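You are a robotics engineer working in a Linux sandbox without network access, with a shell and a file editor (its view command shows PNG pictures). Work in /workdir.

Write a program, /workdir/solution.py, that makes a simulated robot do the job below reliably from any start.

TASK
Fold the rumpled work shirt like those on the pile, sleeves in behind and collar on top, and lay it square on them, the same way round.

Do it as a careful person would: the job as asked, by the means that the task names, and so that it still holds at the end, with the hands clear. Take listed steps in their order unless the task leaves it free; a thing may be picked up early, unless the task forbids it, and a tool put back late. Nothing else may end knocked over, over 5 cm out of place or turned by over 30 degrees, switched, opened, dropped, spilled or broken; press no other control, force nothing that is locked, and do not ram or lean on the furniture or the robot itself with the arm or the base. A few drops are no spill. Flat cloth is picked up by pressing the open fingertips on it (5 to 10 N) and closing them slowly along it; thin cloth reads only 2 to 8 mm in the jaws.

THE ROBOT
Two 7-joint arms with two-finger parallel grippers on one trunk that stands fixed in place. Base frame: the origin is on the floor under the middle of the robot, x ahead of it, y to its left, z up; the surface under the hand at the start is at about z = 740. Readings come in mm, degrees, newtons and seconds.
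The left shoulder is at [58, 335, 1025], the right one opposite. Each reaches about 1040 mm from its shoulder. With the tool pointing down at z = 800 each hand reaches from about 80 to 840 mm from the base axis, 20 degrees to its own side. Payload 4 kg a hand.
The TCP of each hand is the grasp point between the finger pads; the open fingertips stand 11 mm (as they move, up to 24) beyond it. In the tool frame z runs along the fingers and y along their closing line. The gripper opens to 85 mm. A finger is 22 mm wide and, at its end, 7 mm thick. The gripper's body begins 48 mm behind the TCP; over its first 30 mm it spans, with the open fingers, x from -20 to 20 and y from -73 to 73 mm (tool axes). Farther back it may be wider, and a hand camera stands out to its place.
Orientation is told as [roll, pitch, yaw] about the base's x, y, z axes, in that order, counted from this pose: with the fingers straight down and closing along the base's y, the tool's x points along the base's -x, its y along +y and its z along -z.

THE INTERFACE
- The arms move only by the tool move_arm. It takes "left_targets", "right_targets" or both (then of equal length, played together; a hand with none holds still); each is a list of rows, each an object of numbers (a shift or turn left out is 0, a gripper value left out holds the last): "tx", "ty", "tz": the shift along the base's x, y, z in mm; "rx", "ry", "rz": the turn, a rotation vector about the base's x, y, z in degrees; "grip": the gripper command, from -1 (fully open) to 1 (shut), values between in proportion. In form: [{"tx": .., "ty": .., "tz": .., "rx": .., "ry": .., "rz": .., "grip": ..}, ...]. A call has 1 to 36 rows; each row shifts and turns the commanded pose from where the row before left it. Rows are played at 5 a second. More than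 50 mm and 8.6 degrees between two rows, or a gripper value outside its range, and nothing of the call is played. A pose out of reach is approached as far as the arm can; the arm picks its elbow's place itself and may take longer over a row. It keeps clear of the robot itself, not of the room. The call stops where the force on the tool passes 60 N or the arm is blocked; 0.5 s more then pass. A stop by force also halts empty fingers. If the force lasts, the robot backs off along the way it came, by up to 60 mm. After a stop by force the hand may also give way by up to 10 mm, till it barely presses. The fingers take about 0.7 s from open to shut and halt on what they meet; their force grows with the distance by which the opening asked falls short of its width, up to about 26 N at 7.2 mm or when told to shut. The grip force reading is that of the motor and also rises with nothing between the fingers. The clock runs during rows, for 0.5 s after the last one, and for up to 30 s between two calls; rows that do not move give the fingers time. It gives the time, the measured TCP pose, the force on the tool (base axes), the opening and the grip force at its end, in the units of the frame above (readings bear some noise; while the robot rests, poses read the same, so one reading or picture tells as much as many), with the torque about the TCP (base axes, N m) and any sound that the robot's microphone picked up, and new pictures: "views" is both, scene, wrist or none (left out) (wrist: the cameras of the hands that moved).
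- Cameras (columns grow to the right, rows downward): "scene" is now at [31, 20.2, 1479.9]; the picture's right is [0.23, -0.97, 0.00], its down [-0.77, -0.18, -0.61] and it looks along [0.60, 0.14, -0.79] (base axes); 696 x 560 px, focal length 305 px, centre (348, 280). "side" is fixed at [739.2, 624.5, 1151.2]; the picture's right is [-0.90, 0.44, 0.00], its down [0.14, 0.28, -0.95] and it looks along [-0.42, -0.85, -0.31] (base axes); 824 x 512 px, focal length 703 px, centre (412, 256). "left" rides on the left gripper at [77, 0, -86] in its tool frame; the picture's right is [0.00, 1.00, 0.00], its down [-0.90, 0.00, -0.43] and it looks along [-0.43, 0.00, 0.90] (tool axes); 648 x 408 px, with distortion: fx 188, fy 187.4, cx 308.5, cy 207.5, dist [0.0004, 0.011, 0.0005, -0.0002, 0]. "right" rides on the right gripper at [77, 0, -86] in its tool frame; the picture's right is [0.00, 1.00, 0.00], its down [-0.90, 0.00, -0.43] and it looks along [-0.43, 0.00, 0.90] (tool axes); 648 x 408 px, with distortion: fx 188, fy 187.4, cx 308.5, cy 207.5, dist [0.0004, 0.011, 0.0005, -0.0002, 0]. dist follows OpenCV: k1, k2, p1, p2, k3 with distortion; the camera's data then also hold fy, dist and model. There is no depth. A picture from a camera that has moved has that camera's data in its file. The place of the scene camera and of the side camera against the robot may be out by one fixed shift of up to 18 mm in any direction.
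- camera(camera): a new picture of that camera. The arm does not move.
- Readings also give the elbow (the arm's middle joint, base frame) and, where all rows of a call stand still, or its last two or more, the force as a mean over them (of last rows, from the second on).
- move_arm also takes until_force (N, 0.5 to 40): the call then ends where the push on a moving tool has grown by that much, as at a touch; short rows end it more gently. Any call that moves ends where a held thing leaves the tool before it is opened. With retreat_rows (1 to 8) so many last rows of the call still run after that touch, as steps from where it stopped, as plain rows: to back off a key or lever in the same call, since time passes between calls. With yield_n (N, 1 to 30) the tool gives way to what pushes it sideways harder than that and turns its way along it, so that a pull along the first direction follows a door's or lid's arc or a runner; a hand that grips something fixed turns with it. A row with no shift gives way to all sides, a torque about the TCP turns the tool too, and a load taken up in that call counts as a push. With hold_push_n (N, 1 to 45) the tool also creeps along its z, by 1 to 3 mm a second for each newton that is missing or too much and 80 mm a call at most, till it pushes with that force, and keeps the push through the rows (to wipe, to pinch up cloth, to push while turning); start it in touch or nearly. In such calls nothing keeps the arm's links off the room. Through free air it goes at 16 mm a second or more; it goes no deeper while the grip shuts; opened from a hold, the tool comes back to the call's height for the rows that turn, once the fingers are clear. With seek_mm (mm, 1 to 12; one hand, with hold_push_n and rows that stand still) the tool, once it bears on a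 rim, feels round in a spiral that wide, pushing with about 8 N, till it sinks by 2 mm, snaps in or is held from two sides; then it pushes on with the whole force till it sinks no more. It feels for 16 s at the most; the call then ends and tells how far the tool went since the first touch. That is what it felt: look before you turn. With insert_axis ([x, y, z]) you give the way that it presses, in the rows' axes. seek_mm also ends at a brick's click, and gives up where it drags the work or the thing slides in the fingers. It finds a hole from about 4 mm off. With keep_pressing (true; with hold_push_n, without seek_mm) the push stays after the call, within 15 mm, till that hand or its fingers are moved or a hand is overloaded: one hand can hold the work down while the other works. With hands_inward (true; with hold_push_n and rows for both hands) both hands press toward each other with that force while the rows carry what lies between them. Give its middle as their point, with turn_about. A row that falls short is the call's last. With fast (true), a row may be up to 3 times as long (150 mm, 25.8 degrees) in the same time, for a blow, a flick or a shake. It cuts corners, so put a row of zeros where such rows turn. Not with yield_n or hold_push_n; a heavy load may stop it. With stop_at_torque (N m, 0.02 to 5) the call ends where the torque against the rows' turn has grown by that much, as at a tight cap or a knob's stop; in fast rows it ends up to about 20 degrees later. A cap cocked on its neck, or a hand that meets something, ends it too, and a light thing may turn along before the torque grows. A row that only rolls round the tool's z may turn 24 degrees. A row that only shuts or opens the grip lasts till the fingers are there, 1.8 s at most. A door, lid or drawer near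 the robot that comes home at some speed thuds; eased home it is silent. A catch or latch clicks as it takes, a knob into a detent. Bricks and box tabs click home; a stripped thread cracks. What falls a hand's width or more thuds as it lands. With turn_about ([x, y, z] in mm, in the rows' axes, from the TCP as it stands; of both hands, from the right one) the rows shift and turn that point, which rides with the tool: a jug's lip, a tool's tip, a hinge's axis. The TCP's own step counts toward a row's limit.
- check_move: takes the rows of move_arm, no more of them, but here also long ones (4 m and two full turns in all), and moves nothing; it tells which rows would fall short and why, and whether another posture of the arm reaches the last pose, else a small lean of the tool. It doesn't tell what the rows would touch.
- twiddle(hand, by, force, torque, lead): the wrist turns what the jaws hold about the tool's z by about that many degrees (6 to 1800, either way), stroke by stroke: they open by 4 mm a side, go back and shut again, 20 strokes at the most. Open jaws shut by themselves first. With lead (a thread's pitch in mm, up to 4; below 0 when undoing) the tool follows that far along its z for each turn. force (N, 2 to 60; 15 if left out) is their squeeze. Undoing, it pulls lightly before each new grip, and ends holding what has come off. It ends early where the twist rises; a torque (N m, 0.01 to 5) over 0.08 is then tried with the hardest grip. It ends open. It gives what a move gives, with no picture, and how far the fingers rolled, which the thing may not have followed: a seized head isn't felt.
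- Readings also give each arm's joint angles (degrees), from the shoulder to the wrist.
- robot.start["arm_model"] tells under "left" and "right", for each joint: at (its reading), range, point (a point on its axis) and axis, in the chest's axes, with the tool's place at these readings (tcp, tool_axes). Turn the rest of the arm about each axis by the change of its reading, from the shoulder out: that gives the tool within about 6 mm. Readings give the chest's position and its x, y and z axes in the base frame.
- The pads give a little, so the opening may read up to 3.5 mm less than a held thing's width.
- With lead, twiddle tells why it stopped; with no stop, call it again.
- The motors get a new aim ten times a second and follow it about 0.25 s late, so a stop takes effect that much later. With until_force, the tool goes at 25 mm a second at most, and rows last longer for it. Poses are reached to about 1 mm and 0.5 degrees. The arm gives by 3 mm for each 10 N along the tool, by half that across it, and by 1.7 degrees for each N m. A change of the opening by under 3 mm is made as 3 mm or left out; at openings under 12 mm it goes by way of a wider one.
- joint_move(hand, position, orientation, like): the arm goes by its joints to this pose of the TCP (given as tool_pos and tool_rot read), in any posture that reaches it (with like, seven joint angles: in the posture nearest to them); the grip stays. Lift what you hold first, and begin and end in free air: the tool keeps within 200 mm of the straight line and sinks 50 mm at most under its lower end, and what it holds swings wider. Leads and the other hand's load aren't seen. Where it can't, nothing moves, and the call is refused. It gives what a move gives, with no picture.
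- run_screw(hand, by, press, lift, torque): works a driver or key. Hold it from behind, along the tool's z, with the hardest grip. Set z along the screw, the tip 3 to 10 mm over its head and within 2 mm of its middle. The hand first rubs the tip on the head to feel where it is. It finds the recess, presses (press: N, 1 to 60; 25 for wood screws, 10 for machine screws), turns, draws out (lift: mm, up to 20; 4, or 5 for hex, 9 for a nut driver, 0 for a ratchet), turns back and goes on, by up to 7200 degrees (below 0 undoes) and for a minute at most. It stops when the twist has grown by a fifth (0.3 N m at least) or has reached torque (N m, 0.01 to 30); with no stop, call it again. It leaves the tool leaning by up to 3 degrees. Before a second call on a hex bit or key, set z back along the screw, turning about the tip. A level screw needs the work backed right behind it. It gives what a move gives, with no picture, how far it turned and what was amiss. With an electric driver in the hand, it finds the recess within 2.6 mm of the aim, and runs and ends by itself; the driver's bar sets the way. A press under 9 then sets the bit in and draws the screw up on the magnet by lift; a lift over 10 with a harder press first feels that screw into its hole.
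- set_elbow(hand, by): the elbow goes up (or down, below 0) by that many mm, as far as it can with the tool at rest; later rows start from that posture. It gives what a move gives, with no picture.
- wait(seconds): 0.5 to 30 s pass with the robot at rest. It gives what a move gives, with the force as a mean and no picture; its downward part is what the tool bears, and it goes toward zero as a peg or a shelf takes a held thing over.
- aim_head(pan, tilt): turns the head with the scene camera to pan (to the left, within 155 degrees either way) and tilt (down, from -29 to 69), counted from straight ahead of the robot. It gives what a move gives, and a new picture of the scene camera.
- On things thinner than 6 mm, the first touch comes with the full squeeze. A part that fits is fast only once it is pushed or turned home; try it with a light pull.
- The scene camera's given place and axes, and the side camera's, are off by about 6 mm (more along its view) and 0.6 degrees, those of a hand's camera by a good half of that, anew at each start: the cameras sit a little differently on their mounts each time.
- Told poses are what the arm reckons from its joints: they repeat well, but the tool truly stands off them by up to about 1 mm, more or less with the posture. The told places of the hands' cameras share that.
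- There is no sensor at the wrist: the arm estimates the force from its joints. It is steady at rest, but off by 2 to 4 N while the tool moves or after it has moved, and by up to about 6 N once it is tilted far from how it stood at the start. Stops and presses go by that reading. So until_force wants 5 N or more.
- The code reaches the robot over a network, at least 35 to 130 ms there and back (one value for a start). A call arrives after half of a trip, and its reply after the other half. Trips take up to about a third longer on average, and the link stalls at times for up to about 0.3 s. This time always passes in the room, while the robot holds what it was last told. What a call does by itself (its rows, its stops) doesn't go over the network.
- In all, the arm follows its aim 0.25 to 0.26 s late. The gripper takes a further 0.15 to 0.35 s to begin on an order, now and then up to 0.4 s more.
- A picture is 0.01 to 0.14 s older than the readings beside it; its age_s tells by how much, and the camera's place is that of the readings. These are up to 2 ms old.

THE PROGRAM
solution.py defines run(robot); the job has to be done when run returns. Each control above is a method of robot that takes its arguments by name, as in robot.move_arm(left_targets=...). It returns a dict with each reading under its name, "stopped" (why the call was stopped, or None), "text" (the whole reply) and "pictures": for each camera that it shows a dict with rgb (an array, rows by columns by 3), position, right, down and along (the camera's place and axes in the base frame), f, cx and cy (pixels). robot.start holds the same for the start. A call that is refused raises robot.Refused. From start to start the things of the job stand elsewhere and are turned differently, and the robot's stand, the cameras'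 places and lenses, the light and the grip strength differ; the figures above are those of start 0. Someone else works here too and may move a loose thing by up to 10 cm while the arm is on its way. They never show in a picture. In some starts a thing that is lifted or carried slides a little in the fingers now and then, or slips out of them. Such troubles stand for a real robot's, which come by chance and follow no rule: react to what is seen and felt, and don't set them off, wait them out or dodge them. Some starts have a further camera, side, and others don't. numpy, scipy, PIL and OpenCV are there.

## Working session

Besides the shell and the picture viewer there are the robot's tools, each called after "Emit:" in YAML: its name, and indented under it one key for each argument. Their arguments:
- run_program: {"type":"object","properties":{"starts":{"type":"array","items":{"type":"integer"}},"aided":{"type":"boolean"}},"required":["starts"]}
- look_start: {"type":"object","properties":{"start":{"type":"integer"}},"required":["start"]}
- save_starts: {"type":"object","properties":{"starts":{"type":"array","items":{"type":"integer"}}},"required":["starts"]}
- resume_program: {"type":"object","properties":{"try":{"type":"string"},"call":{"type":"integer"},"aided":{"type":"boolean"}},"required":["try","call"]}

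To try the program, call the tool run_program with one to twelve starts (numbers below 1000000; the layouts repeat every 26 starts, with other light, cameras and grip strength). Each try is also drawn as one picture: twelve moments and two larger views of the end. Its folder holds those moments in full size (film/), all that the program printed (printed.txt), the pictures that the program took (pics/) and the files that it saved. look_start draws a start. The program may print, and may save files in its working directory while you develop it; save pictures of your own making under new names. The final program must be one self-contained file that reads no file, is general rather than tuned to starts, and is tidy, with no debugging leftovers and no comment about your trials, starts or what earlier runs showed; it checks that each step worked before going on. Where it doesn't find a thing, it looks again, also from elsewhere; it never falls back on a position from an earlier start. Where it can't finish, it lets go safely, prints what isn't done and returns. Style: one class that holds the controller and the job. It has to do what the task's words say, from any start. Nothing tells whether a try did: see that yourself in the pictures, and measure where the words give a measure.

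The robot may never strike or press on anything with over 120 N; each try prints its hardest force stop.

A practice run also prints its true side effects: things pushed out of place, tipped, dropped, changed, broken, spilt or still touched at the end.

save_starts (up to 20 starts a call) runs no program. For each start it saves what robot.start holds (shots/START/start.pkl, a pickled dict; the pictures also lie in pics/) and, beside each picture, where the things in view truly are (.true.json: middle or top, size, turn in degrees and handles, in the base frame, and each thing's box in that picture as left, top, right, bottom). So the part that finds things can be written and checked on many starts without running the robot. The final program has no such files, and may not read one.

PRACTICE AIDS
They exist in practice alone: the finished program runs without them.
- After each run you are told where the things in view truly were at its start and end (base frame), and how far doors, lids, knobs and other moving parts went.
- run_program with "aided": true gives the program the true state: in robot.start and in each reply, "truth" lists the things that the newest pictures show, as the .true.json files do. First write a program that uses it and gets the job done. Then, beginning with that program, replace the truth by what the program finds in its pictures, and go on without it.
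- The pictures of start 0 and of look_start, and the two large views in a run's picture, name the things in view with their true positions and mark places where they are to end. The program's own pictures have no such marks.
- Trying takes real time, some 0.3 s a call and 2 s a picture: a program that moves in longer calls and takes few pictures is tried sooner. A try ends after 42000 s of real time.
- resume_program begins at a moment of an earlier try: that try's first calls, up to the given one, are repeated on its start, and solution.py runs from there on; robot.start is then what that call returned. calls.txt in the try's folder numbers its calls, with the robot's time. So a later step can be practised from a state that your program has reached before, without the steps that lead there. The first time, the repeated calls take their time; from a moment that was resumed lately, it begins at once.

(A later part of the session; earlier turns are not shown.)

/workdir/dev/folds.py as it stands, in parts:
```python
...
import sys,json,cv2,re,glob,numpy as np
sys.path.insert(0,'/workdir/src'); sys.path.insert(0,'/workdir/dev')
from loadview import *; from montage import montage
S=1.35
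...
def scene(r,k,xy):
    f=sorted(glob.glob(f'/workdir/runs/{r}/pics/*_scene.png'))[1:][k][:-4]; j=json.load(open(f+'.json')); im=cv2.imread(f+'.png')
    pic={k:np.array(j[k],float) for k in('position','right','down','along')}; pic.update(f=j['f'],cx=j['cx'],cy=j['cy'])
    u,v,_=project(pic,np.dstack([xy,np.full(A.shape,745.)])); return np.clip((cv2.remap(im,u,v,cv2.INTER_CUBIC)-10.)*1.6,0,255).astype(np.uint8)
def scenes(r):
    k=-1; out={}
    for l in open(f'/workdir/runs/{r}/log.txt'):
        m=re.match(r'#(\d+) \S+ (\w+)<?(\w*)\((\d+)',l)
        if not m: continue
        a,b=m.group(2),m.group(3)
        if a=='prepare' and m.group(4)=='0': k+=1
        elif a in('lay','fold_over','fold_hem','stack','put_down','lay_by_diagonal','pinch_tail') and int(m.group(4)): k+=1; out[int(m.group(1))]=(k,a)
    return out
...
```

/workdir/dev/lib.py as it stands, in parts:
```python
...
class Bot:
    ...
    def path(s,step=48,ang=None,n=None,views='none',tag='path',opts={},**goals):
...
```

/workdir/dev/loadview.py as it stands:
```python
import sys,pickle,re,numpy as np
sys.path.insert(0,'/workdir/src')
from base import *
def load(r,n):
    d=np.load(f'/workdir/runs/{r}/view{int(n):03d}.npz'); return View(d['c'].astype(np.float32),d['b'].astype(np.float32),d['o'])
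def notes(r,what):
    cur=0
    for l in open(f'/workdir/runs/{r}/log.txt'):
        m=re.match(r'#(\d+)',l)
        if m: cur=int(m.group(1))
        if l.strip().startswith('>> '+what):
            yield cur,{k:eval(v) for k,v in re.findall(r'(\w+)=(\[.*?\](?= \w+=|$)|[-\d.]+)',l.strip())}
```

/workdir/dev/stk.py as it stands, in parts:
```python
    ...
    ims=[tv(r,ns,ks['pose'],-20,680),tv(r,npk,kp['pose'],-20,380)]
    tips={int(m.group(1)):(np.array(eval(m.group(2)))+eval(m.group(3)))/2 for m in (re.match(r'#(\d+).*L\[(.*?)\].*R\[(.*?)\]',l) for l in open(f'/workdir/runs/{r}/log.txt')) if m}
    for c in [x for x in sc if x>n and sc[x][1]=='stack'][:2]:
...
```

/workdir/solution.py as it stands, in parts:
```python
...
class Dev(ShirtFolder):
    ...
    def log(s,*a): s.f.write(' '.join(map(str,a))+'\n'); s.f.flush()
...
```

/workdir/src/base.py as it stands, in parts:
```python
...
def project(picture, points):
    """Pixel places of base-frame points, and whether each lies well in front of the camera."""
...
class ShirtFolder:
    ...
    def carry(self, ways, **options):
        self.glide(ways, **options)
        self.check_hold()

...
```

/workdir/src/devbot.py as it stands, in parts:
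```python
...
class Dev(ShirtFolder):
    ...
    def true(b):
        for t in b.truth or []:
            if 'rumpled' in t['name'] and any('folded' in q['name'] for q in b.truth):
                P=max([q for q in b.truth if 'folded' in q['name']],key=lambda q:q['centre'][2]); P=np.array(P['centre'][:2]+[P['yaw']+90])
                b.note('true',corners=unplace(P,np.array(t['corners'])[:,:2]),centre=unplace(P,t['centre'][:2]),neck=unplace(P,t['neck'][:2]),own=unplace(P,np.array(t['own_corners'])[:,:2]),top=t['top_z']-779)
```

View /workdir/view/h.png

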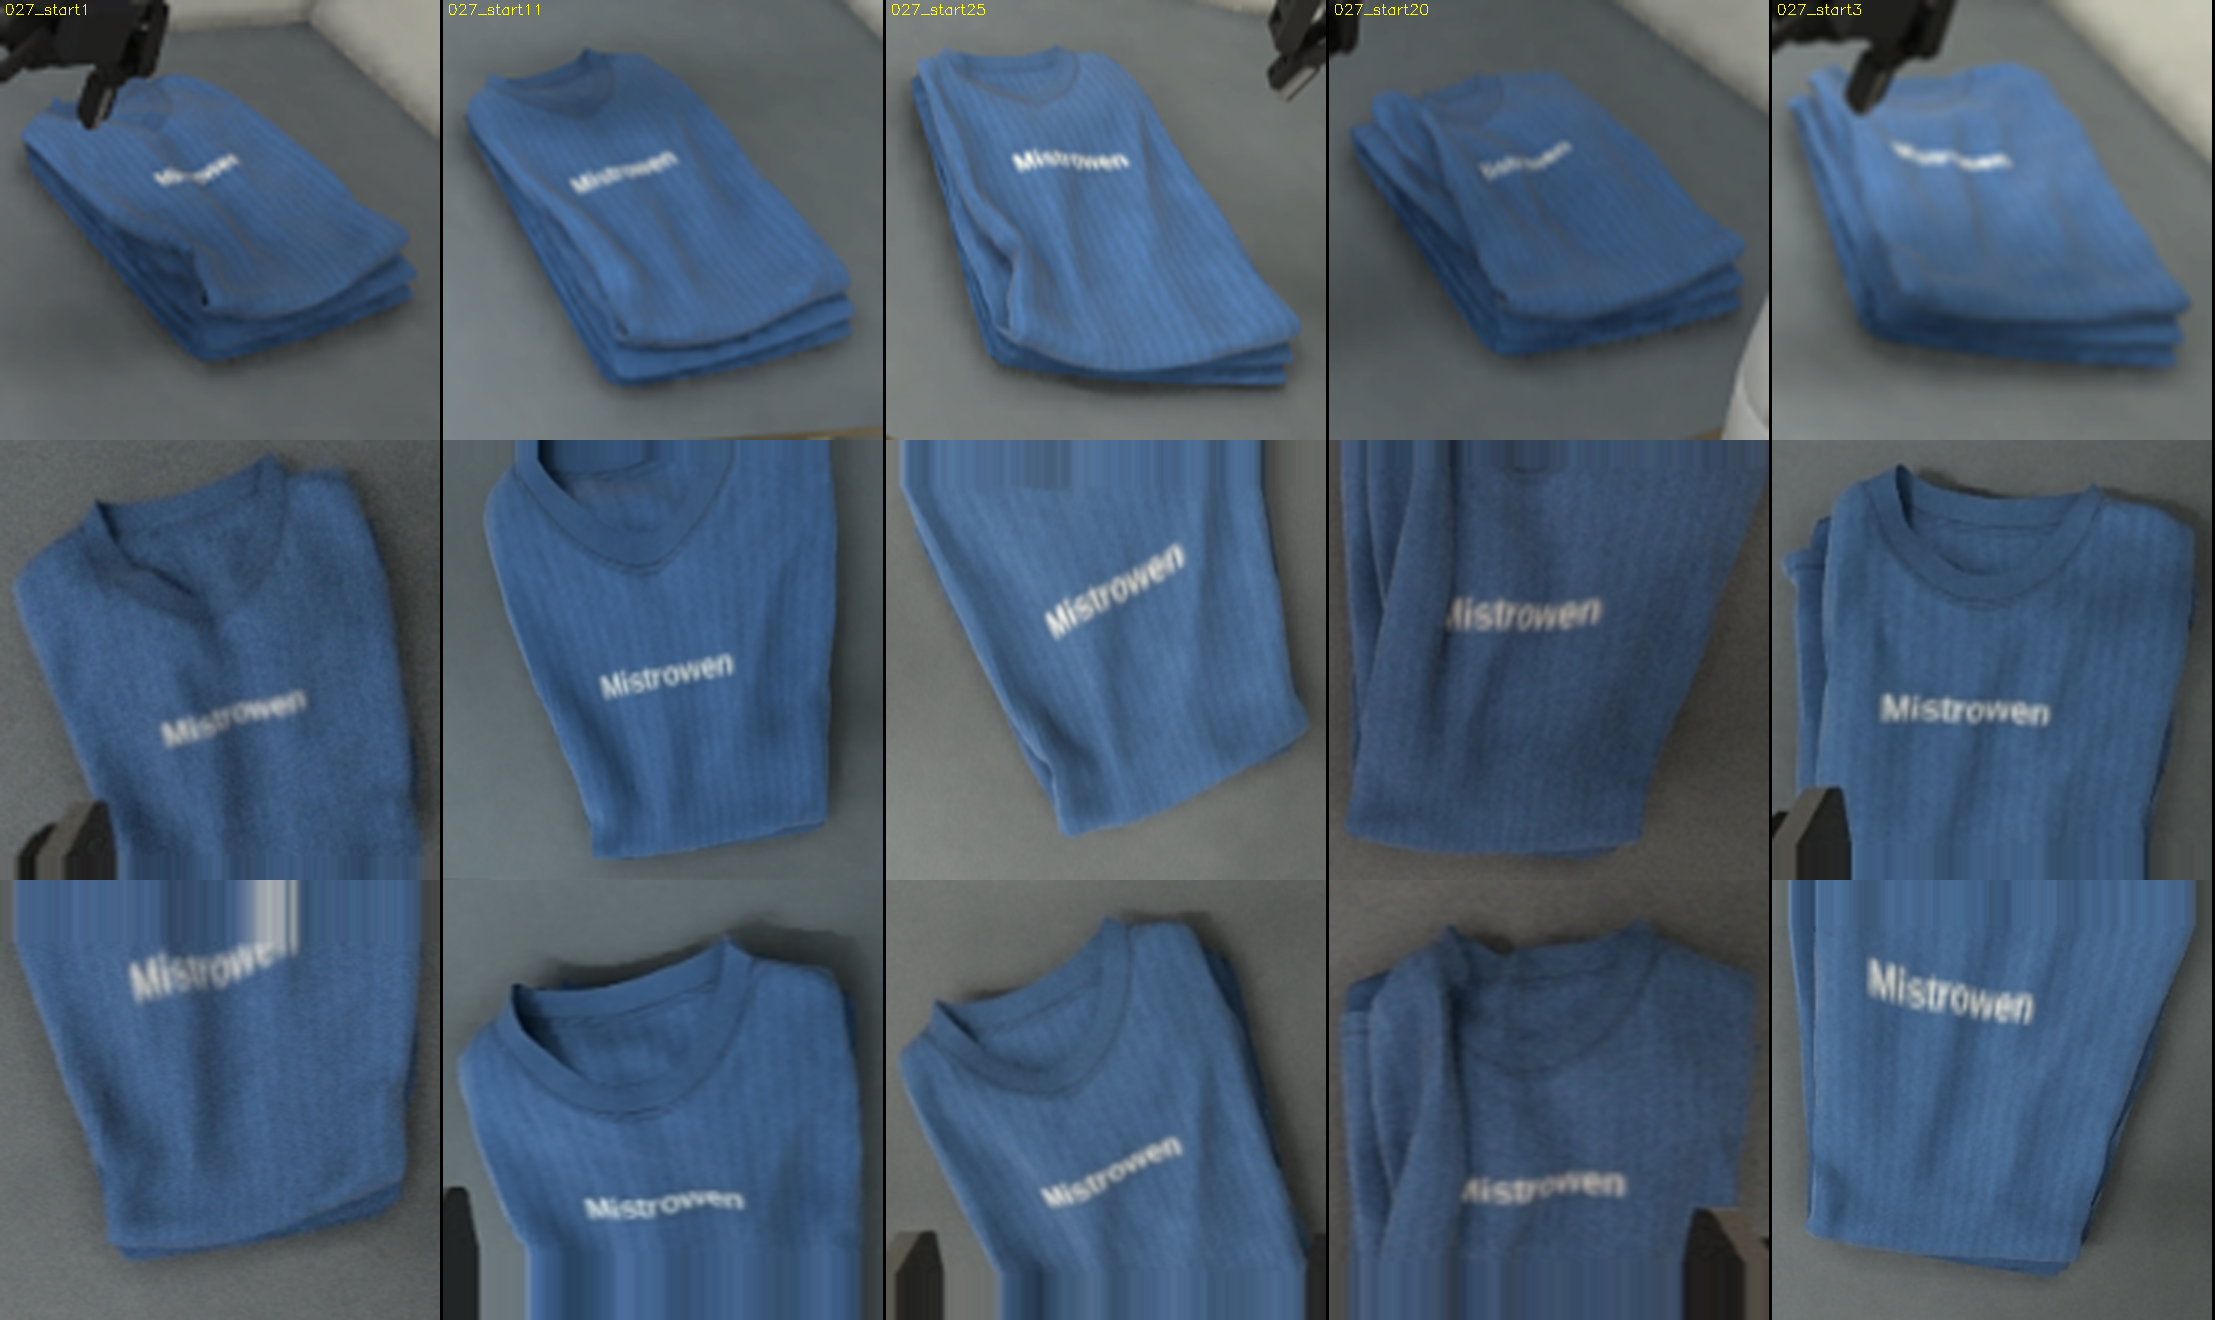

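```bash
cd /workdir; cat > dev/carry.py <<'E'
# carry.py RUN... : scene pictures of the three stack moments, zoomed
import sys; sys.path.insert(0,'/workdir/dev')
from folds import *
rows=[]
for a in sys.argv[1:]:
    r,_,i=a.partition('/'); i=int(i or -1); sc=scenes(r); S=sorted(glob.glob(f'/workdir/runs/{r}/pics/*_scene.png'))[1:]
    n,k=list(notes(r,'stack'))[i]; ims=[]
    tips={int(m.group(1)):(np.array(eval(m.group(2)))+eval(m.group(3)))/2 for m in (re.match(r'#(\d+).*L\[(.*?)\].*R\[(.*?)\]',l) for l in open(f'/workdir/runs/{r}/log.txt')) if m}
    cs=[x for x in sc if x>n and sc[x][1]=='stack'][:3]
    for q,c in enumerate(cs):
        f=S[sc[c][0]]; j=json.load(open(f[:-4]+'.json')); pic={q:np.array(j[q],float) for q in('position','right','down','along')}; pic.update(f=j['f'],cx=j['cx'],cy=j['cy'])
        u,v,_=project(pic,(tips[c]-([0,0,130] if q<2 else [-120,0,0]))[None]); im=cv2.getRectSubPix(cv2.imread(f),(170,170),(float(u[0]),float(v[0]))); ims.append(cv2.resize(np.clip(im*1.5,0,255).astype(np.uint8),(370,370),interpolation=cv2.INTER_CUBIC))
    cv2.putText(ims[0],a,(4,14),0,.5,(0,0,255),1); rows.append(np.vstack(ims))
H=max(x.shape[0] for x in rows); cv2.imwrite('/workdir/view/h.png',np.hstack([np.pad(x,((0,H-x.shape[0]),(0,3),(0,0))) for x in rows]))
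E
python dev/carry.py 027_start1 027_start11 027_start25 027_start20 027_start3 027_start8; for s in 1 11 25 20 3 8; do grep -B1 ">> package" runs/027_start$s/log.txt | grep " T " | awk '{print $NF-740}'; done
```

```text
47
45
49
51
55
45
```

View /workdir/view/h.png

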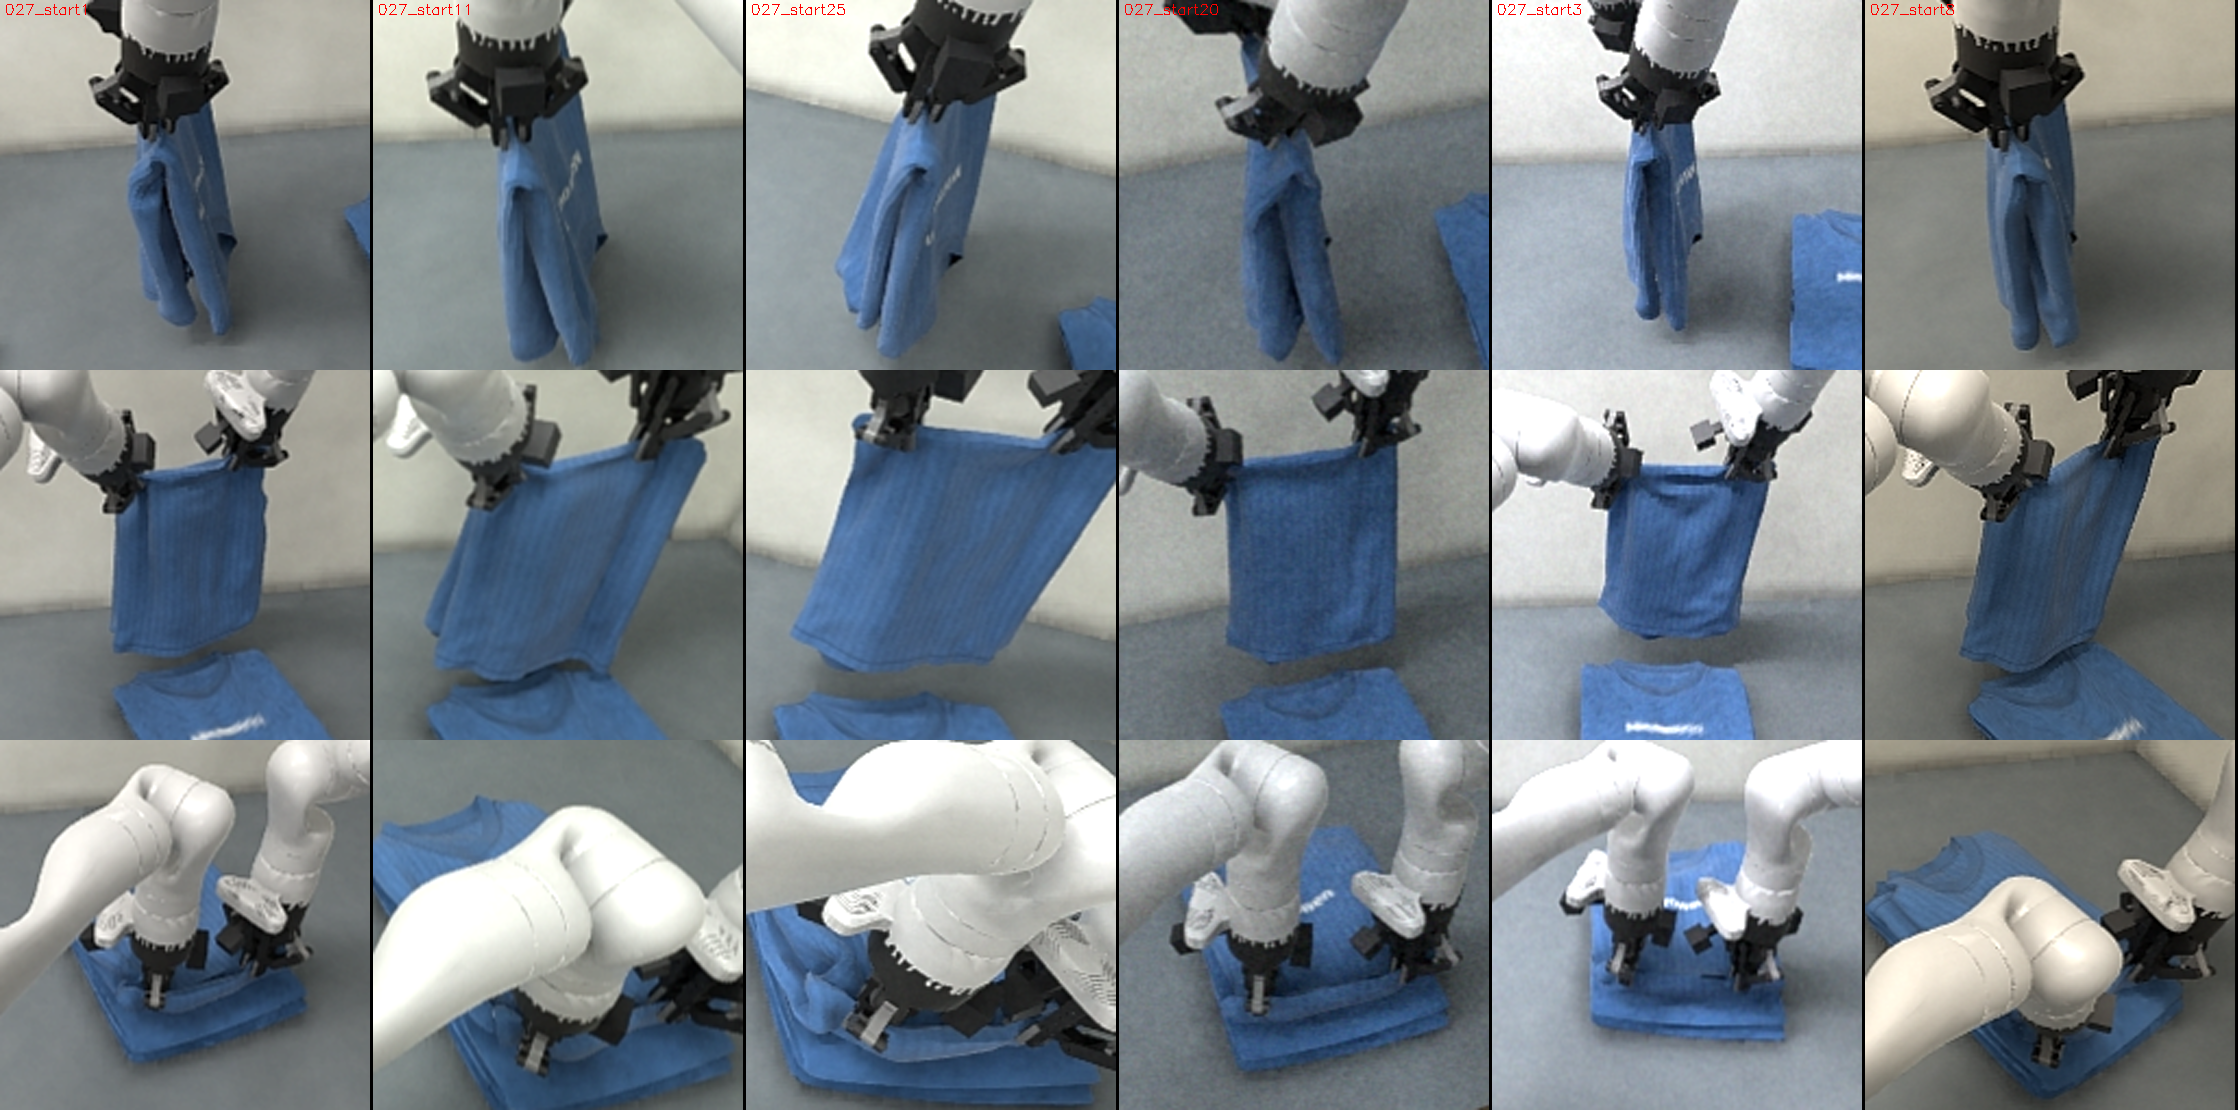

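```bash
cd /workdir; python - <<'E'
import json,glob
f=sorted(glob.glob('shots/*/pics/*scene.true.json'))[3]
for t in json.load(open(f)) if isinstance(json.load(open(f)),list) else json.load(open(f)).get('things'):
    if 'shirt' in t['name']: print(t)
E
ls runs/027_start20 | head -30; sed -n 100,125p runs/027_start20/calls.txt | cut -c1-160
```

```text
{'name': 'rumpled work shirt', 'centre': [477.0, 70.0, 785.0], 'corners': [[568.0, 118.0, 831.0], [411.0, 158.0, 741.0], [328.0, 12.0, 742.0], [533.0, -65.0, 741.0]], 'top_z': 873.0, 'own_corners': [[478.0, 82.0, 795.0], [392.0, 54.0, 741.0], [454.0, 83.0, 741.0], [486.0, -55.0, 741.0]], 'lies_open': 0.13, 'neck': [475.0, 32.0, 744.0], 'box': [253, 185, 351, 281]}
{'name': 'folded work shirt', 'centre': [457.0, -483.0, 769.0], 'size': [286.0, 372.0, 20.0], 'yaw': -80.0, 'tilt': 0, 'foot_top_z': [760.0, 779.0], 'box': [441, 166, 590, 288]}
calls.txt
film
film.png
log.txt
pics
printed.txt
solution.py
state017.pkl
state030.pkl
state046.pkl
state058.pkl
state072.pkl
state084.pkl
state092.pkl
state123.pkl
state129.pkl
state139.pkl
view017.npz
view030.npz
view046.npz
view058.npz
view072.npz
view084.npz
view092.npz
view123.npz
view129.npz
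view139.npz
100 236.9 s set_elbow
101 238.3 s move_arm
102 239.3 s move_arm
103 246.1 s move_arm
104 248.0 s move_arm
105 250.6 s move_arm
106 252.1 s move_arm
107 253.3 s set_elbow
108 255.4 s move_arm
109 256.9 s set_elbow
110 259.8 s move_arm
111 260.7 s set_elbow
112 261.6 s set_elbow
113 263.8 s move_arm
114 270.4 s move_arm
115 274.0 s move_arm
116 279.0 s move_arm
117 282.9 s move_arm
118 286.3 s move_arm
119 289.7 s move_arm
120 292.1 s move_arm
121 294.1 s move_arm
122 295.0 s set_elbow
123 298.1 s set_elbow
124 299.4 s move_arm
125 301.6 s move_arm
```

```bash
cd /workdir; cat dev/folds.py | head -40; cat dev/mock2.py; cat dev/build.py; cat dev/ed.py
```

```text
# folds.py out RUN... : for each side fold: view before, scene at the end of the arc, view after; all in the shirt's frame
import sys,json,cv2,re,glob,numpy as np
sys.path.insert(0,'/workdir/src'); sys.path.insert(0,'/workdir/dev')
from loadview import *; from montage import montage
S=1.35
A,B=np.meshgrid(np.arange(290,-300,-S),np.arange(700,-50,-S),indexing='ij')
def grid(o,t):
    for c in(130,0,-130): o[int((290-c)/S),::4]=(0,255,255)
    cv2.putText(o,t,(4,14),0,.5,(0,255,255),1); return o
def top(r,n,xy):
    v=load(r,n); c=to_cell(xy).astype(np.float32)
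    return np.ascontiguousarray(np.clip((cv2.remap(v.colours,c,None,cv2.INTER_CUBIC)[...,::-1]-20)*1.6,0,255).astype(np.uint8))
def scene(r,k,xy):
    f=sorted(glob.glob(f'/workdir/runs/{r}/pics/*_scene.png'))[1:][k][:-4]; j=json.load(open(f+'.json')); im=cv2.imread(f+'.png')
    pic={k:np.array(j[k],float) for k in('position','right','down','along')}; pic.update(f=j['f'],cx=j['cx'],cy=j['cy'])
    u,v,_=project(pic,np.dstack([xy,np.full(A.shape,745.)])); return np.clip((cv2.remap(im,u,v,cv2.INTER_CUBIC)-10.)*1.6,0,255).astype(np.uint8)
def scenes(r):
    k=-1; out={}
    for l in open(f'/workdir/runs/{r}/log.txt'):
        m=re.match(r'#(\d+) \S+ (\w+)<?(\w*)\((\d+)',l)
        if not m: continue
        a,b=m.group(2),m.group(3)
        if a=='prepare' and m.group(4)=='0': k+=1
        elif a in('lay','fold_over','fold_hem','stack','put_down','lay_by_diagonal','pinch_tail') and int(m.group(4)): k+=1; out[int(m.group(1))]=(k,a)
    return out
if __name__=='__main__':
  ims=[]
  for a in sys.argv[2:]:
    r,which=a.split('/'); sc=scenes(r); views=sorted(int(f[-7:-4]) for f in glob.glob(f'/workdir/runs/{r}/view*.npz'))
    N=list(notes(r,'sides'))
    for w in which:
        n,k=N[int(w)]; xy=place(np.array(k['pose']),np.dstack([A,B]).reshape(-1,2)).reshape(A.shape+(2,))
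        c=max(x for x in sc if x<n and sc[x][1]=='fold_over'); before=max(v for v in views if v<c)
        ims+=[grid(top(r,before,xy),f'{r} {before}'),grid(scene(r,sc[c][0],xy),f'arc {c} stops {k["stops"]}'),grid(top(r,n,xy),f'after {n}')]
  cv2.imwrite(f'/workdir/view/{sys.argv[1]}.png',montage(ims,3))
"""kinematic dry run of the job with drawn shirt states: reach, joint limits, clearance between arms"""
import sys,os; sys.path[:0]=['/workdir/dev','/workdir/src','/workdir']
from mock import Mock,kin
from devbot import *
import solution
from dry import *
def segd(a,b,c,d):
    t=np.linspace(0,1,8)[:,None]; return np.linalg.norm((a+(b-a)*t)[:,None]-(c+(d-c)*t)[None],axis=-1).min()
class M(Mock):
    def caps(s,h):
        p,R,P,_=s.arm[h].fk(s.q[h]); f=lambda *v:p+R@np.array(v,float); g=22+s.st[h+'_width']*.4
        return [(P[1],P[3],50),(P[3],P[5],46),(P[5],f(0,0,-120),46),(f(0,-g,-65),f(0,g,-65),22),(f(77,-10,-90),f(77,10,-90),22),(f(0,0,-50),f(0,0,10),14)]
    def move_arm(s,left_targets=None,right_targets=None,**kw):
        n=len(left_targets or right_targets); assert n<=36; text=''; best=(1e9,)
        for k in range(n):
            r=super().move_arm(left_targets and left_targets[k:k+1],right_targets and right_targets[k:k+1],**kw); s.st['t']-=.6
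            if r['text'] and not text: text=f'row {k} '+r['text']
            A,B=s.caps('left'),s.caps('right')
            best=min(best,min((segd(a[0],a[1],b[0],b[1])-a[2]-b[2],k,i,j) for i,a in enumerate(A) for j,b in enumerate(B)))
        if best[0]<45: text+=f'CLOSE {best[0]:.0f} {best[1:]}\n'
        j7=max(abs(s.q[h][k]) for h in s.q for k in(0,2,4,6))
        if j7>150: text+=f'CLOSE j7 {j7:.0f}\n'
        return s.out(.6,text)
for i in (map(int,sys.argv[1:]) if sys.argv[1:] else LAY):
    d=f'/tmp/mock_start{i}'; os.makedirs(d,exist_ok=True); os.chdir(d)
    if os.path.exists('log.txt'): os.remove('log.txt')
    m=M(i); b=D(m); b.setup(i)
    solution.job(b,solution.V.get(i,{})); print('==',i,'t',round(m.st['t']),'middle',round(b.middle),flush=True); os.system("grep -E 'reach|CLOSE|SETB' log.txt | sed 's/ w[0-9.]* / /g; s/ F0//g' | cut -c1-230")
# build.py dev [limit] | final : writes a self-contained /workdir/solution.py
import sys,re
s=open('/workdir/src/base.py').read()
if sys.argv[1]=='dev':
    s=s[:s.rindex('\n\ndef run(robot):')]
    d=open('/workdir/src/devbot.py').read()
    d=d.replace("; sys.path.insert(0,'/workdir/src')",'').replace('import base\nfrom base import *\n','').replace("base.print=lambda *a:s.log('PRINT',*a)","globals()['print']=lambda *a:s.log('PRINT',*a)")
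    d=d.replace("def log(s,*a): print(*a,file=s.f,flush=True)","def log(s,*a): s.f.write(' '.join(map(str,a))+'\\n'); s.f.flush()")
    if sys.argv[2:]: d=d.replace('limit=6000','limit='+sys.argv[2])
    s+='\n\n'+d+'\nV={}\ndef job(b,v={}):\n    b.__dict__.update(v)\n    try: b.run()\n    except Quit: pass\ndef run(robot):\n    job(Dev(robot))\n'
else:
    s=s.replace('''\n    def note(self, what, **facts):\n        pass\n''','')
    s=re.sub(r'\n +self\.note\(.*','',s)
open('/workdir/solution.py','w').write(s)
P='/workdir/src/base.py'; S=[open(P).read()]
def rep(a,b,n=1):
    assert S[0].count(a)==n,(a,S[0].count(a)); S[0]=S[0].replace(a,b)
def between(a,b,new):
    s=S[0]; i=s.index(a); j=s.index(b,i); S[0]=s[:i]+new+s[j:]
def save(): open(P,'w').write(S[0])
```

```bash
cd /workdir; sed -n '/^#92 /,/^#119 /p' runs/027_start20/log.txt | cut -c1-250; cat dev/loadview.py; cat dev/wrapper.py; python -c "
import pickle;print(pickle.load(open('/workdir/runs/027_start20/state092.pkl','rb')))"
```

```text
#92 [223.4|3013] raise_elbows<scan(0) L[473, 119, 1075] w84.9 t0 F2 j3,7:-19,-33 R[473, -300, 1074] w85.1 t0 F1 j3,7:6,-2  left hand out of reach, approached as far as the arm can: row 1
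   >> watch off=[4.3, 5.5, -1.1] cost=7.8
     T [[685, 209, 744], [606, 150, 750], [641, 123, 750], [728, 132, 745]] neck [663, 231, 742] 0.26 791.0
   >> package pose=[658.9, -102.8, 88.9] edges=[[-135.5, 138.7], [-136.3, 135.9], [-135.0, 135.2], [-135.8, 134.4], [-132.5, 133.7], [-133.1, 132.9], [-130.1, 132.2]] ends=[[-1.5, 326.8], [-0.8, 347.5], [-1.3, 330.8], [0.1, 346.3], [2.8, 324.9]] neck
PRINT The folded shirt measures 270 by 347 mm.
   >> FAULTS []
#93 [225.5|3017] scan<view_pile(4) L[473, 119, 1075] w84.9 t0 F2 j3,7:-19,-33 R[471, -642, 1075] w85.1 t0 F1 j3,7:17,42 
#94 [226.9|3021] scan<view_pile(3) L[473, 119, 1075] w84.9 t0 F2 j3,7:-19,-33 R[708, -637, 1076] w85.1 t17 F1 j3,7:14,28 
#95 [227.8|3023] raise_elbows<scan(0) L[473, 119, 1075] w84.9 t0 F1 j3,7:-19,-33 R[709, -638, 1075] w85.1 t17 F2 j3,7:14,29  left hand out of reach, approached as far as the arm can: row 1
#96 [228.7|3024] raise_elbows<scan(0) L[473, 119, 1075] w84.9 t0 F2 j3,7:-19,-33 R[709, -638, 1075] w85.1 t17 F2 j3,7:14,29  right hand out of reach, approached as far as the arm can: row 1
   >> pile pose=[612.2, -735.8, -5.1] true=[[615.0, -733.0, 769.0, -5.0], [619.0, -747.0, 749.0, -8.0]]
#97 [231.9|3031] approach<slide_pile(5) L[473, 119, 1075] w84.9 t0 F2 j3,7:-19,-33 R[707, -639, 1076] w52.0 t18 F1 j3,7:37,-61 
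#98 [233.1|3033] raise_elbows<approach(0) L[473, 119, 1075] w84.9 t0 F2 j3,7:-19,-33 R[707, -639, 1076] w52.0 t18 F1 j3,7:28,-63  right hand out of reach, approached as far as the arm can: row 1
#99 [234.9|3036] approach<slide_pile(5) L[473, 119, 1075] w84.9 t0 F2 j3,7:-19,-33 R[617, -881, 839] w52.0 t27 F1 j3,7:36,-55 
#100 [236.9|3040] raise_elbows<approach(0) L[473, 119, 1075] w84.9 t0 F2 j3,7:-19,-33 R[617, -881, 839] w52.0 t27 F1 j3,7:4,-67  right hand out of reach, approached as far as the arm can: row 1
#101 [238.3|3042] slide_pile<fetch_pile(4) L[473, 119, 1075] w84.9 t0 F1 j3,7:-19,-33 R[615, -931, 746] w52.0 t28 F0 j3,7:5,-64 
   >> down plan=[615.2, -930.5, 746.7] off=[0.101, -0.136, -0.581]
#102 [239.3|3044] slide_pile<fetch_pile(2) L[473, 119, 1075] w84.9 t0 F2 j3,7:-19,-33 R[615, -911, 746] w52.0 t27 F1 j3,7:5,-65 
   >> down plan=[615.2, -910.5, 745.7] off=[-0.126, -0.048, 0.26]
#103 [246.1|3067] slide_pile<fetch_pile(27) L[473, 119, 1075] w84.9 t0 F1 j3,7:-19,-33 R[615, -512, 890] w52.0 t0 F1 j3,7:-9,-81 
#104 [248.0|3071] park<view_pile(3) L[439, 237, 1076] w84.9 t0 F4 j3,7:-16,-17 R[614, -512, 890] w52.0 t0 F0 j3,7:-9,-81 
#105 [250.6|3077] scan<view_pile(5) L[439, 237, 1076] w84.9 t0 F3 j3,7:-16,-17 R[473, -322, 1075] w85.1 t0 F1 j3,7:-37,-10 
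#106 [252.1|3080] scan<view_pile(3) L[439, 237, 1075] w84.9 t0 F3 j3,7:-16,-17 R[708, -323, 1074] w85.1 t13 F2 j3,7:-32,-10 
#107 [253.3|3082] raise_elbows<scan(0) L[439, 237, 1075] w84.9 t0 F3 j3,7:-16,-17 R[708, -323, 1075] w85.1 t13 F1 j3,7:-21,-7  right hand out of reach, approached as far as the arm can: row 1
   >> pile pose=[615.2, -322.4, -5.2] true=[[614.0, -316.0, 769.0, -2.0], [618.0, -326.0, 749.0, -5.0]]
   >> pile width edges=[-139.5, 136.8]
   >> inset apart=152.0 gap=68.4
#108 [255.4|3086] approach<pinch_layers(2) L[438, 237, 1075] w49.9 t0 F2 j3,7:-19,3 R[707, -323, 1076] w49.9 t6 F0 j3,7:-22,13 
#109 [256.9|3089] raise_elbows<approach(0) L[439, 237, 1075] w49.9 t0 F2 j3,7:-19,3 R[707, -323, 1076] w49.9 t6 F1 j3,7:-3,17  right hand out of reach, approached as far as the arm can: row 1
#110 [259.8|3094] approach<pinch_layers(6) L[725, -88, 812] w49.9 t23 F1 j3,7:-9,-30 R[564, -105, 811] w49.9 t23 F1 j3,7:-14,9 
#111 [260.7|3096] raise_elbows<approach(0) L[725, -88, 812] w49.9 t23 F1 j3,7:-9,-30 R[564, -105, 811] w49.9 t23 F1 j3,7:-14,9  left hand out of reach, approached as far as the arm can: row 1
#112 [261.6|3098] raise_elbows<approach(0) L[725, -88, 812] w49.9 t23 F2 j3,7:-9,-30 R[564, -105, 811] w49.9 t23 F1 j3,7:-14,9  right hand out of reach, approached as far as the arm can: row 1
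#113 [263.8|3144] pinch_layers<take(4) L[752, -86, 748] w49.9 t22 F2 j3,7:-9,-28 R[583, -85, 748] w49.9 t23 F4 j3,7:-12,9 
#114 [270.4|3440] pinch_layers<take(4) L[760, -69, 753] w8.1 t27 F5 j3,7:-4,-32 R[579, -68, 753] w8.1 t27 F9 j3,7:-23,14 
   >> stack pose=[658.9, -102.8, 88.9] held=[[100.1, 35.7], [-80.7, 33.1]] hang=302.5
#115 [274.0|3584] stack<fold_and_stack(14) L[758, -11, 1095] w7.6 t29 F1 j3,7:-22,-10 R[578, -7, 1099] w7.1 t36 F3 j3,7:6,-9 
#116 [279.0|3761] stack<fold_and_stack(22) L[810, -231, 1113] w7.1 t56 F5 j3,7:-6,-105 R[801, -404, 1117] w7.1 t25 F7 j3,7:-2,113 
#117 [282.9|3907] stack<fold_and_stack(16) L[487, -213, 805] w7.1 t1 F6 j3,7:-7,-120 R[476, -396, 801] w7.6 t0 F6 j3,7:-3,114 
#118 [286.3|3999] release<stack(5) L[449, -208, 893] w40.0 t0 F0 j3,7:-7,-121 R[438, -396, 891] w40.5 t0 F0 j3,7:-4,114 
#119 [289.7|4006] park<view_pile(7) L[441, 240, 1074] w40.0 t0 F2 j3,7:-31,-20 R[438, -396, 891] w40.5 t0 F0 j3,7:-4,114 
import sys,pickle,re,numpy as np
sys.path.insert(0,'/workdir/src')
from base import *
def load(r,n):
    d=np.load(f'/workdir/runs/{r}/view{int(n):03d}.npz'); return View(d['c'].astype(np.float32),d['b'].astype(np.float32),d['o'])
def notes(r,what):
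    cur=0
    for l in open(f'/workdir/runs/{r}/log.txt'):
        m=re.match(r'#(\d+)',l)
        if m: cur=int(m.group(1))
        if l.strip().startswith('>> '+what):
            yield cur,{k:eval(v) for k,v in re.findall(r'(\w+)=(\[.*?\](?= \w+=|$)|[-\d.]+)',l.strip())}
import sys; sys.path.insert(0,'/workdir/src')
from devbot import *
V={}
def job(b,v={}):
    b.__dict__.update(v)
    try: b.run()
    except Quit: pass
def run(robot):
    job(Dev(robot))
{'yaw': {'left': 180.0, 'right': 180.0}, 'edge': 322.0, 'middle': -90.0, 'room': np.float64(869.6339560396026), 'pile': array([ 612.18874993, -735.76139349,   -5.09638262]), 'pile_home': None, 'lays': 3, 'bias': {'left': array([-5.28465721, -1.04855026,  0.        ]), 'right': array([ 1.62437244, -0.16637469,  0.        ])}}
```

```bash
cd /workdir; python - <<'E'
import pickle,glob
s=pickle.load(open(sorted(glob.glob('shots/*/start.pkl'))[0],'rb'))
m=s['arm_model']['right']
print(m.keys() if isinstance(m,dict) else m)
for j in m['joints']: print(j)
E
cat dev/mock.py; cat dev/dry.py
```

```text
dict_keys(['at', 'range', 'point', 'axis', 'slides', 'tcp', 'tool_axes'])
"""kinematic stand-in for the robot, to catch coding errors before a slow run"""
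import sys,pickle,json,os,numpy as np
sys.path.insert(0,'/workdir/dev'); sys.path.insert(0,'/workdir')
from scipy.spatial.transform import Rotation as Rot
import kin
class Refused(Exception): pass
class Mock:
    Refused=Refused
    def __init__(s,i):
        s.start=pickle.load(open(f'/workdir/shots/{i}/start.pkl','rb'))
        s.start['truth']=json.load(open(f'/workdir/shots/{i}/pics/000_scene.true.json'))['things']
        s.st=dict(s.start); s.arm=kin.load(i); s.q={h:np.array(s.start[h+'_joint angles']) for h in s.arm}
    def out(s,dt,text='',pics=True):
        s.st['t']+=dt; s.st['text']=text
        for h in s.arm:
            p,R,P,_=s.arm[h].fk(s.q[h]); s.st[h+'_tool_pos']=p.round(1).tolist(); s.st[h+'_tool_rot']=Rot.from_matrix(R@kin.R0.T).as_euler('xyz',degrees=True).tolist()
            s.st[h+'_joint angles']=s.q[h].round(0).tolist(); s.st[h+'_elbow']=P[3].tolist()
        r=dict(s.st)
        r['pictures']={}
        return r
    def joint_move(s,hand,position,orientation,like):
        s.q[hand],e,a=s.arm[hand].ik(np.array(position,float),Rot.from_euler('xyz',orientation,degrees=True),like); return s.out(8,pics=False)
    def move_arm(s,left_targets=None,right_targets=None,views='none',fast=False,**kw):
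        text='';n=0
        if left_targets and right_targets: assert len(left_targets)==len(right_targets)
        for h,rows in (('left',left_targets),('right',right_targets)):
            if not rows: continue
            assert 1<=len(rows)<=36; n=len(rows)
            p=np.array(s.st[h+'_tool_pos']); r=Rot.from_euler('xyz',s.st[h+'_tool_rot'],degrees=True)
            for k,row in enumerate(rows):
                d=np.array([row.get(a,0) for a in('tx','ty','tz')]); w=np.array([row.get(a,0) for a in('rx','ry','rz')])
                assert np.linalg.norm(d)<=(150 if fast else 50) and np.linalg.norm(w)<=(25.8 if fast else 8.6),(k,row)
                assert -1<=row.get('grip',0)<=1
                p=p+d; r=Rot.from_rotvec(w,degrees=True)*r
                s.q[h],e,a=s.arm[h].ik(p,r,s.q[h])
                if e>3 or a>2: text+=f'{h} out of reach row {k} {e:.0f} {a:.0f} {s.q[h].round()}\n'
                if 'grip' in row: s.st[h+'_width']=max(4,(1-row['grip'])*42.5)
        return s.out(n*.2+.6,text,views not in('none',None))
    def set_elbow(s,hand,by):
        A=s.arm[hand]; q=s.q[hand].copy(); p,R,P,_=A.fk(q); rot=Rot.from_matrix(R@kin.R0.T)
        for _ in range(80):
            x,R,P,ax=A.fk(q); J=np.vstack([np.cross(ax,x-P).T/300,ax.T]); n=np.linalg.svd(J)[2][-1]*4
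            c=[A.ik(p,rot,np.clip(q+sg*n,A.lim[:,0],A.lim[:,1]))[0] for sg in(1,-1)]; b=max(c,key=lambda q:A.fk(q)[2][3][2])
            if A.fk(b)[2][3][2]<P[3][2]+.02: break
            q=b
        s.q[hand]=q; return s.out(2,pics=False)
    def aim_head(s,pan,tilt): return s.out(1)
    def camera(s,camera): return s.out(.1)
    def wait(s,seconds): return s.out(seconds,pics=False)
if __name__=='__main__':
    import solution
    for i in map(int,sys.argv[1:]):
        d=f'/tmp/mock_start{i}'; os.makedirs(d,exist_ok=True); os.chdir(d)
        if os.path.exists('log.txt'): os.remove('log.txt')
        m=Mock(i); solution.run(m); print(i,'t',m.st['t']); os.system("grep reach log.txt | cut -c1-260")
import sys; sys.path[:0]=['/workdir/src']
from devbot import *
import base,os
LAY={1:(322,392,(676,-653,8)),3:(362,442,(688,-643,-11)),6:(270,242,(572,-747,16)),8:(220,392,(534,-698,17)),10:(270,940,(540,-139,7)),18:(322,880,(599,-58,-2)),22:(366,342,(640,-737,-10)),21:(268,342,(624,-582,14)),5:(220,792,(503,-158,-16)),11:(220,442,(457,-483,10)),25:(270,742,(573,-236,22)),20:(318,292,(612,-725,-8))}
class D(Dev):
    def draw(s,poly,text=None):
        m=region(poly); c=np.full(m.shape+(3,),110,np.float32); c[m]=(55,95,150); b=m*np.float32(1)
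        if text is not None:
            t=region(text); c[t]=200; b[t]=0
        return View(c,b,outlines(m,100)[0])
    def survey(s,*a):
        s.scan({"left": s.middle + 210, "right": s.middle - 210}); s.k+=1+(s.k==4); P=(s.axis,s.middle-332,90); S=whole(SHIRT); x=s.edge+270
        box=lambda x0,x1,y0,y1:[(x0,y0),(x1,y0),(x1,y1),(x0,y1)]
        if s.k<=2: return s.draw(np.array([(x,s.middle-90)+125*toward(a) for a in range(0,360,20)]))
        if s.k==3:
            far=min(s.edge+530,850); h=np.array([far,s.middle-360]); p=np.array([0,0,139.]); p[:2]=h-place(p,(-240,0))
            return s.draw(place(p,np.vstack([SHIRT[1:]*[-1,1],SHIRT[:4:-1],[(300,480)]])))
        S[:,0]=np.minimum(S[:,0],255)
        if s.k==4: return s.draw(place(P,S),place(P,box(-60,60,460,480)))
        if s.k==6: S[:,0]=np.minimum(S[:,0],np.where(S[:,1]<10,120,FOLD))
        if s.k>=7: w=np.where((S[:,1]<10)&(s.k==7),118,FOLD); S[:,0]=np.clip(S[:,0],-w,w)
        if s.k==8:
            S[:,1]=np.maximum(S[:,1],316); e=place(s.pile,whole(FOLDED))[:,1].max()
            P=(s.axis,min(s.middle-332,max(300,e+375)-620),90)
        return s.draw(place(P,S))
    def find_workspace(s): s.scan({"left": 290, "right": -290}); s.locate_pile()
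    def shirt_in(s,c,b): x,y=s.edge+310,min(s.middle-170,170)+130; return s.draw(np.array([(x,y),(x-60,y+300),(x+60,y+300)]))
    def view_pile(s,*a):
        y=s.pile[1]
        s.park("left",y+560)
        s.scan({"right": max(y, -640.0)}); return s.draw(place(s.pile,whole(FOLDED)),place(s.pile,[(-60,0),(60,0),(60,20),(-60,20)]))
    def dump(s,v): pass
    def check_hold(s): pass
    def hold(s): return 8
    def call(s,control,**k):
        if 'views' in k: k['views']='none'
        if control=='camera': return {'pictures':{'right':None}}
        r=dict(super().call(control,**k)); r['pictures']={'left':None,'right':None}
        s.log('        J',*[np.round(s.state[h+'_joint angles']).astype(int).tolist() for h in HANDS],'swivel',*[round(s.swivel(h)) for h in HANDS])
        open('texts.txt','a').write(f"#{s.n}\n{r['text']}\n")
        return r
    def setup(b,i):
        base.top_view=lambda *a:(0,MAP_X*0)
        b.k=0; b.edge,left,pile=LAY[i]; b.pile=np.array(pile,float)
        right=place(b.pile,whole(FOLDED))[:,1].max()+8; b.room=left-right
        b.middle=float(np.clip(100,min(right+380,(left+right)/2),max(left-380,(left+right)/2))); b.axis=float(max(b.edge+355,595)); b.want=int(os.environ.get('C',1))Traceback (most recent call last):
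  File "<stdin>", line 5, in <module>
KeyError: 'joints'
```

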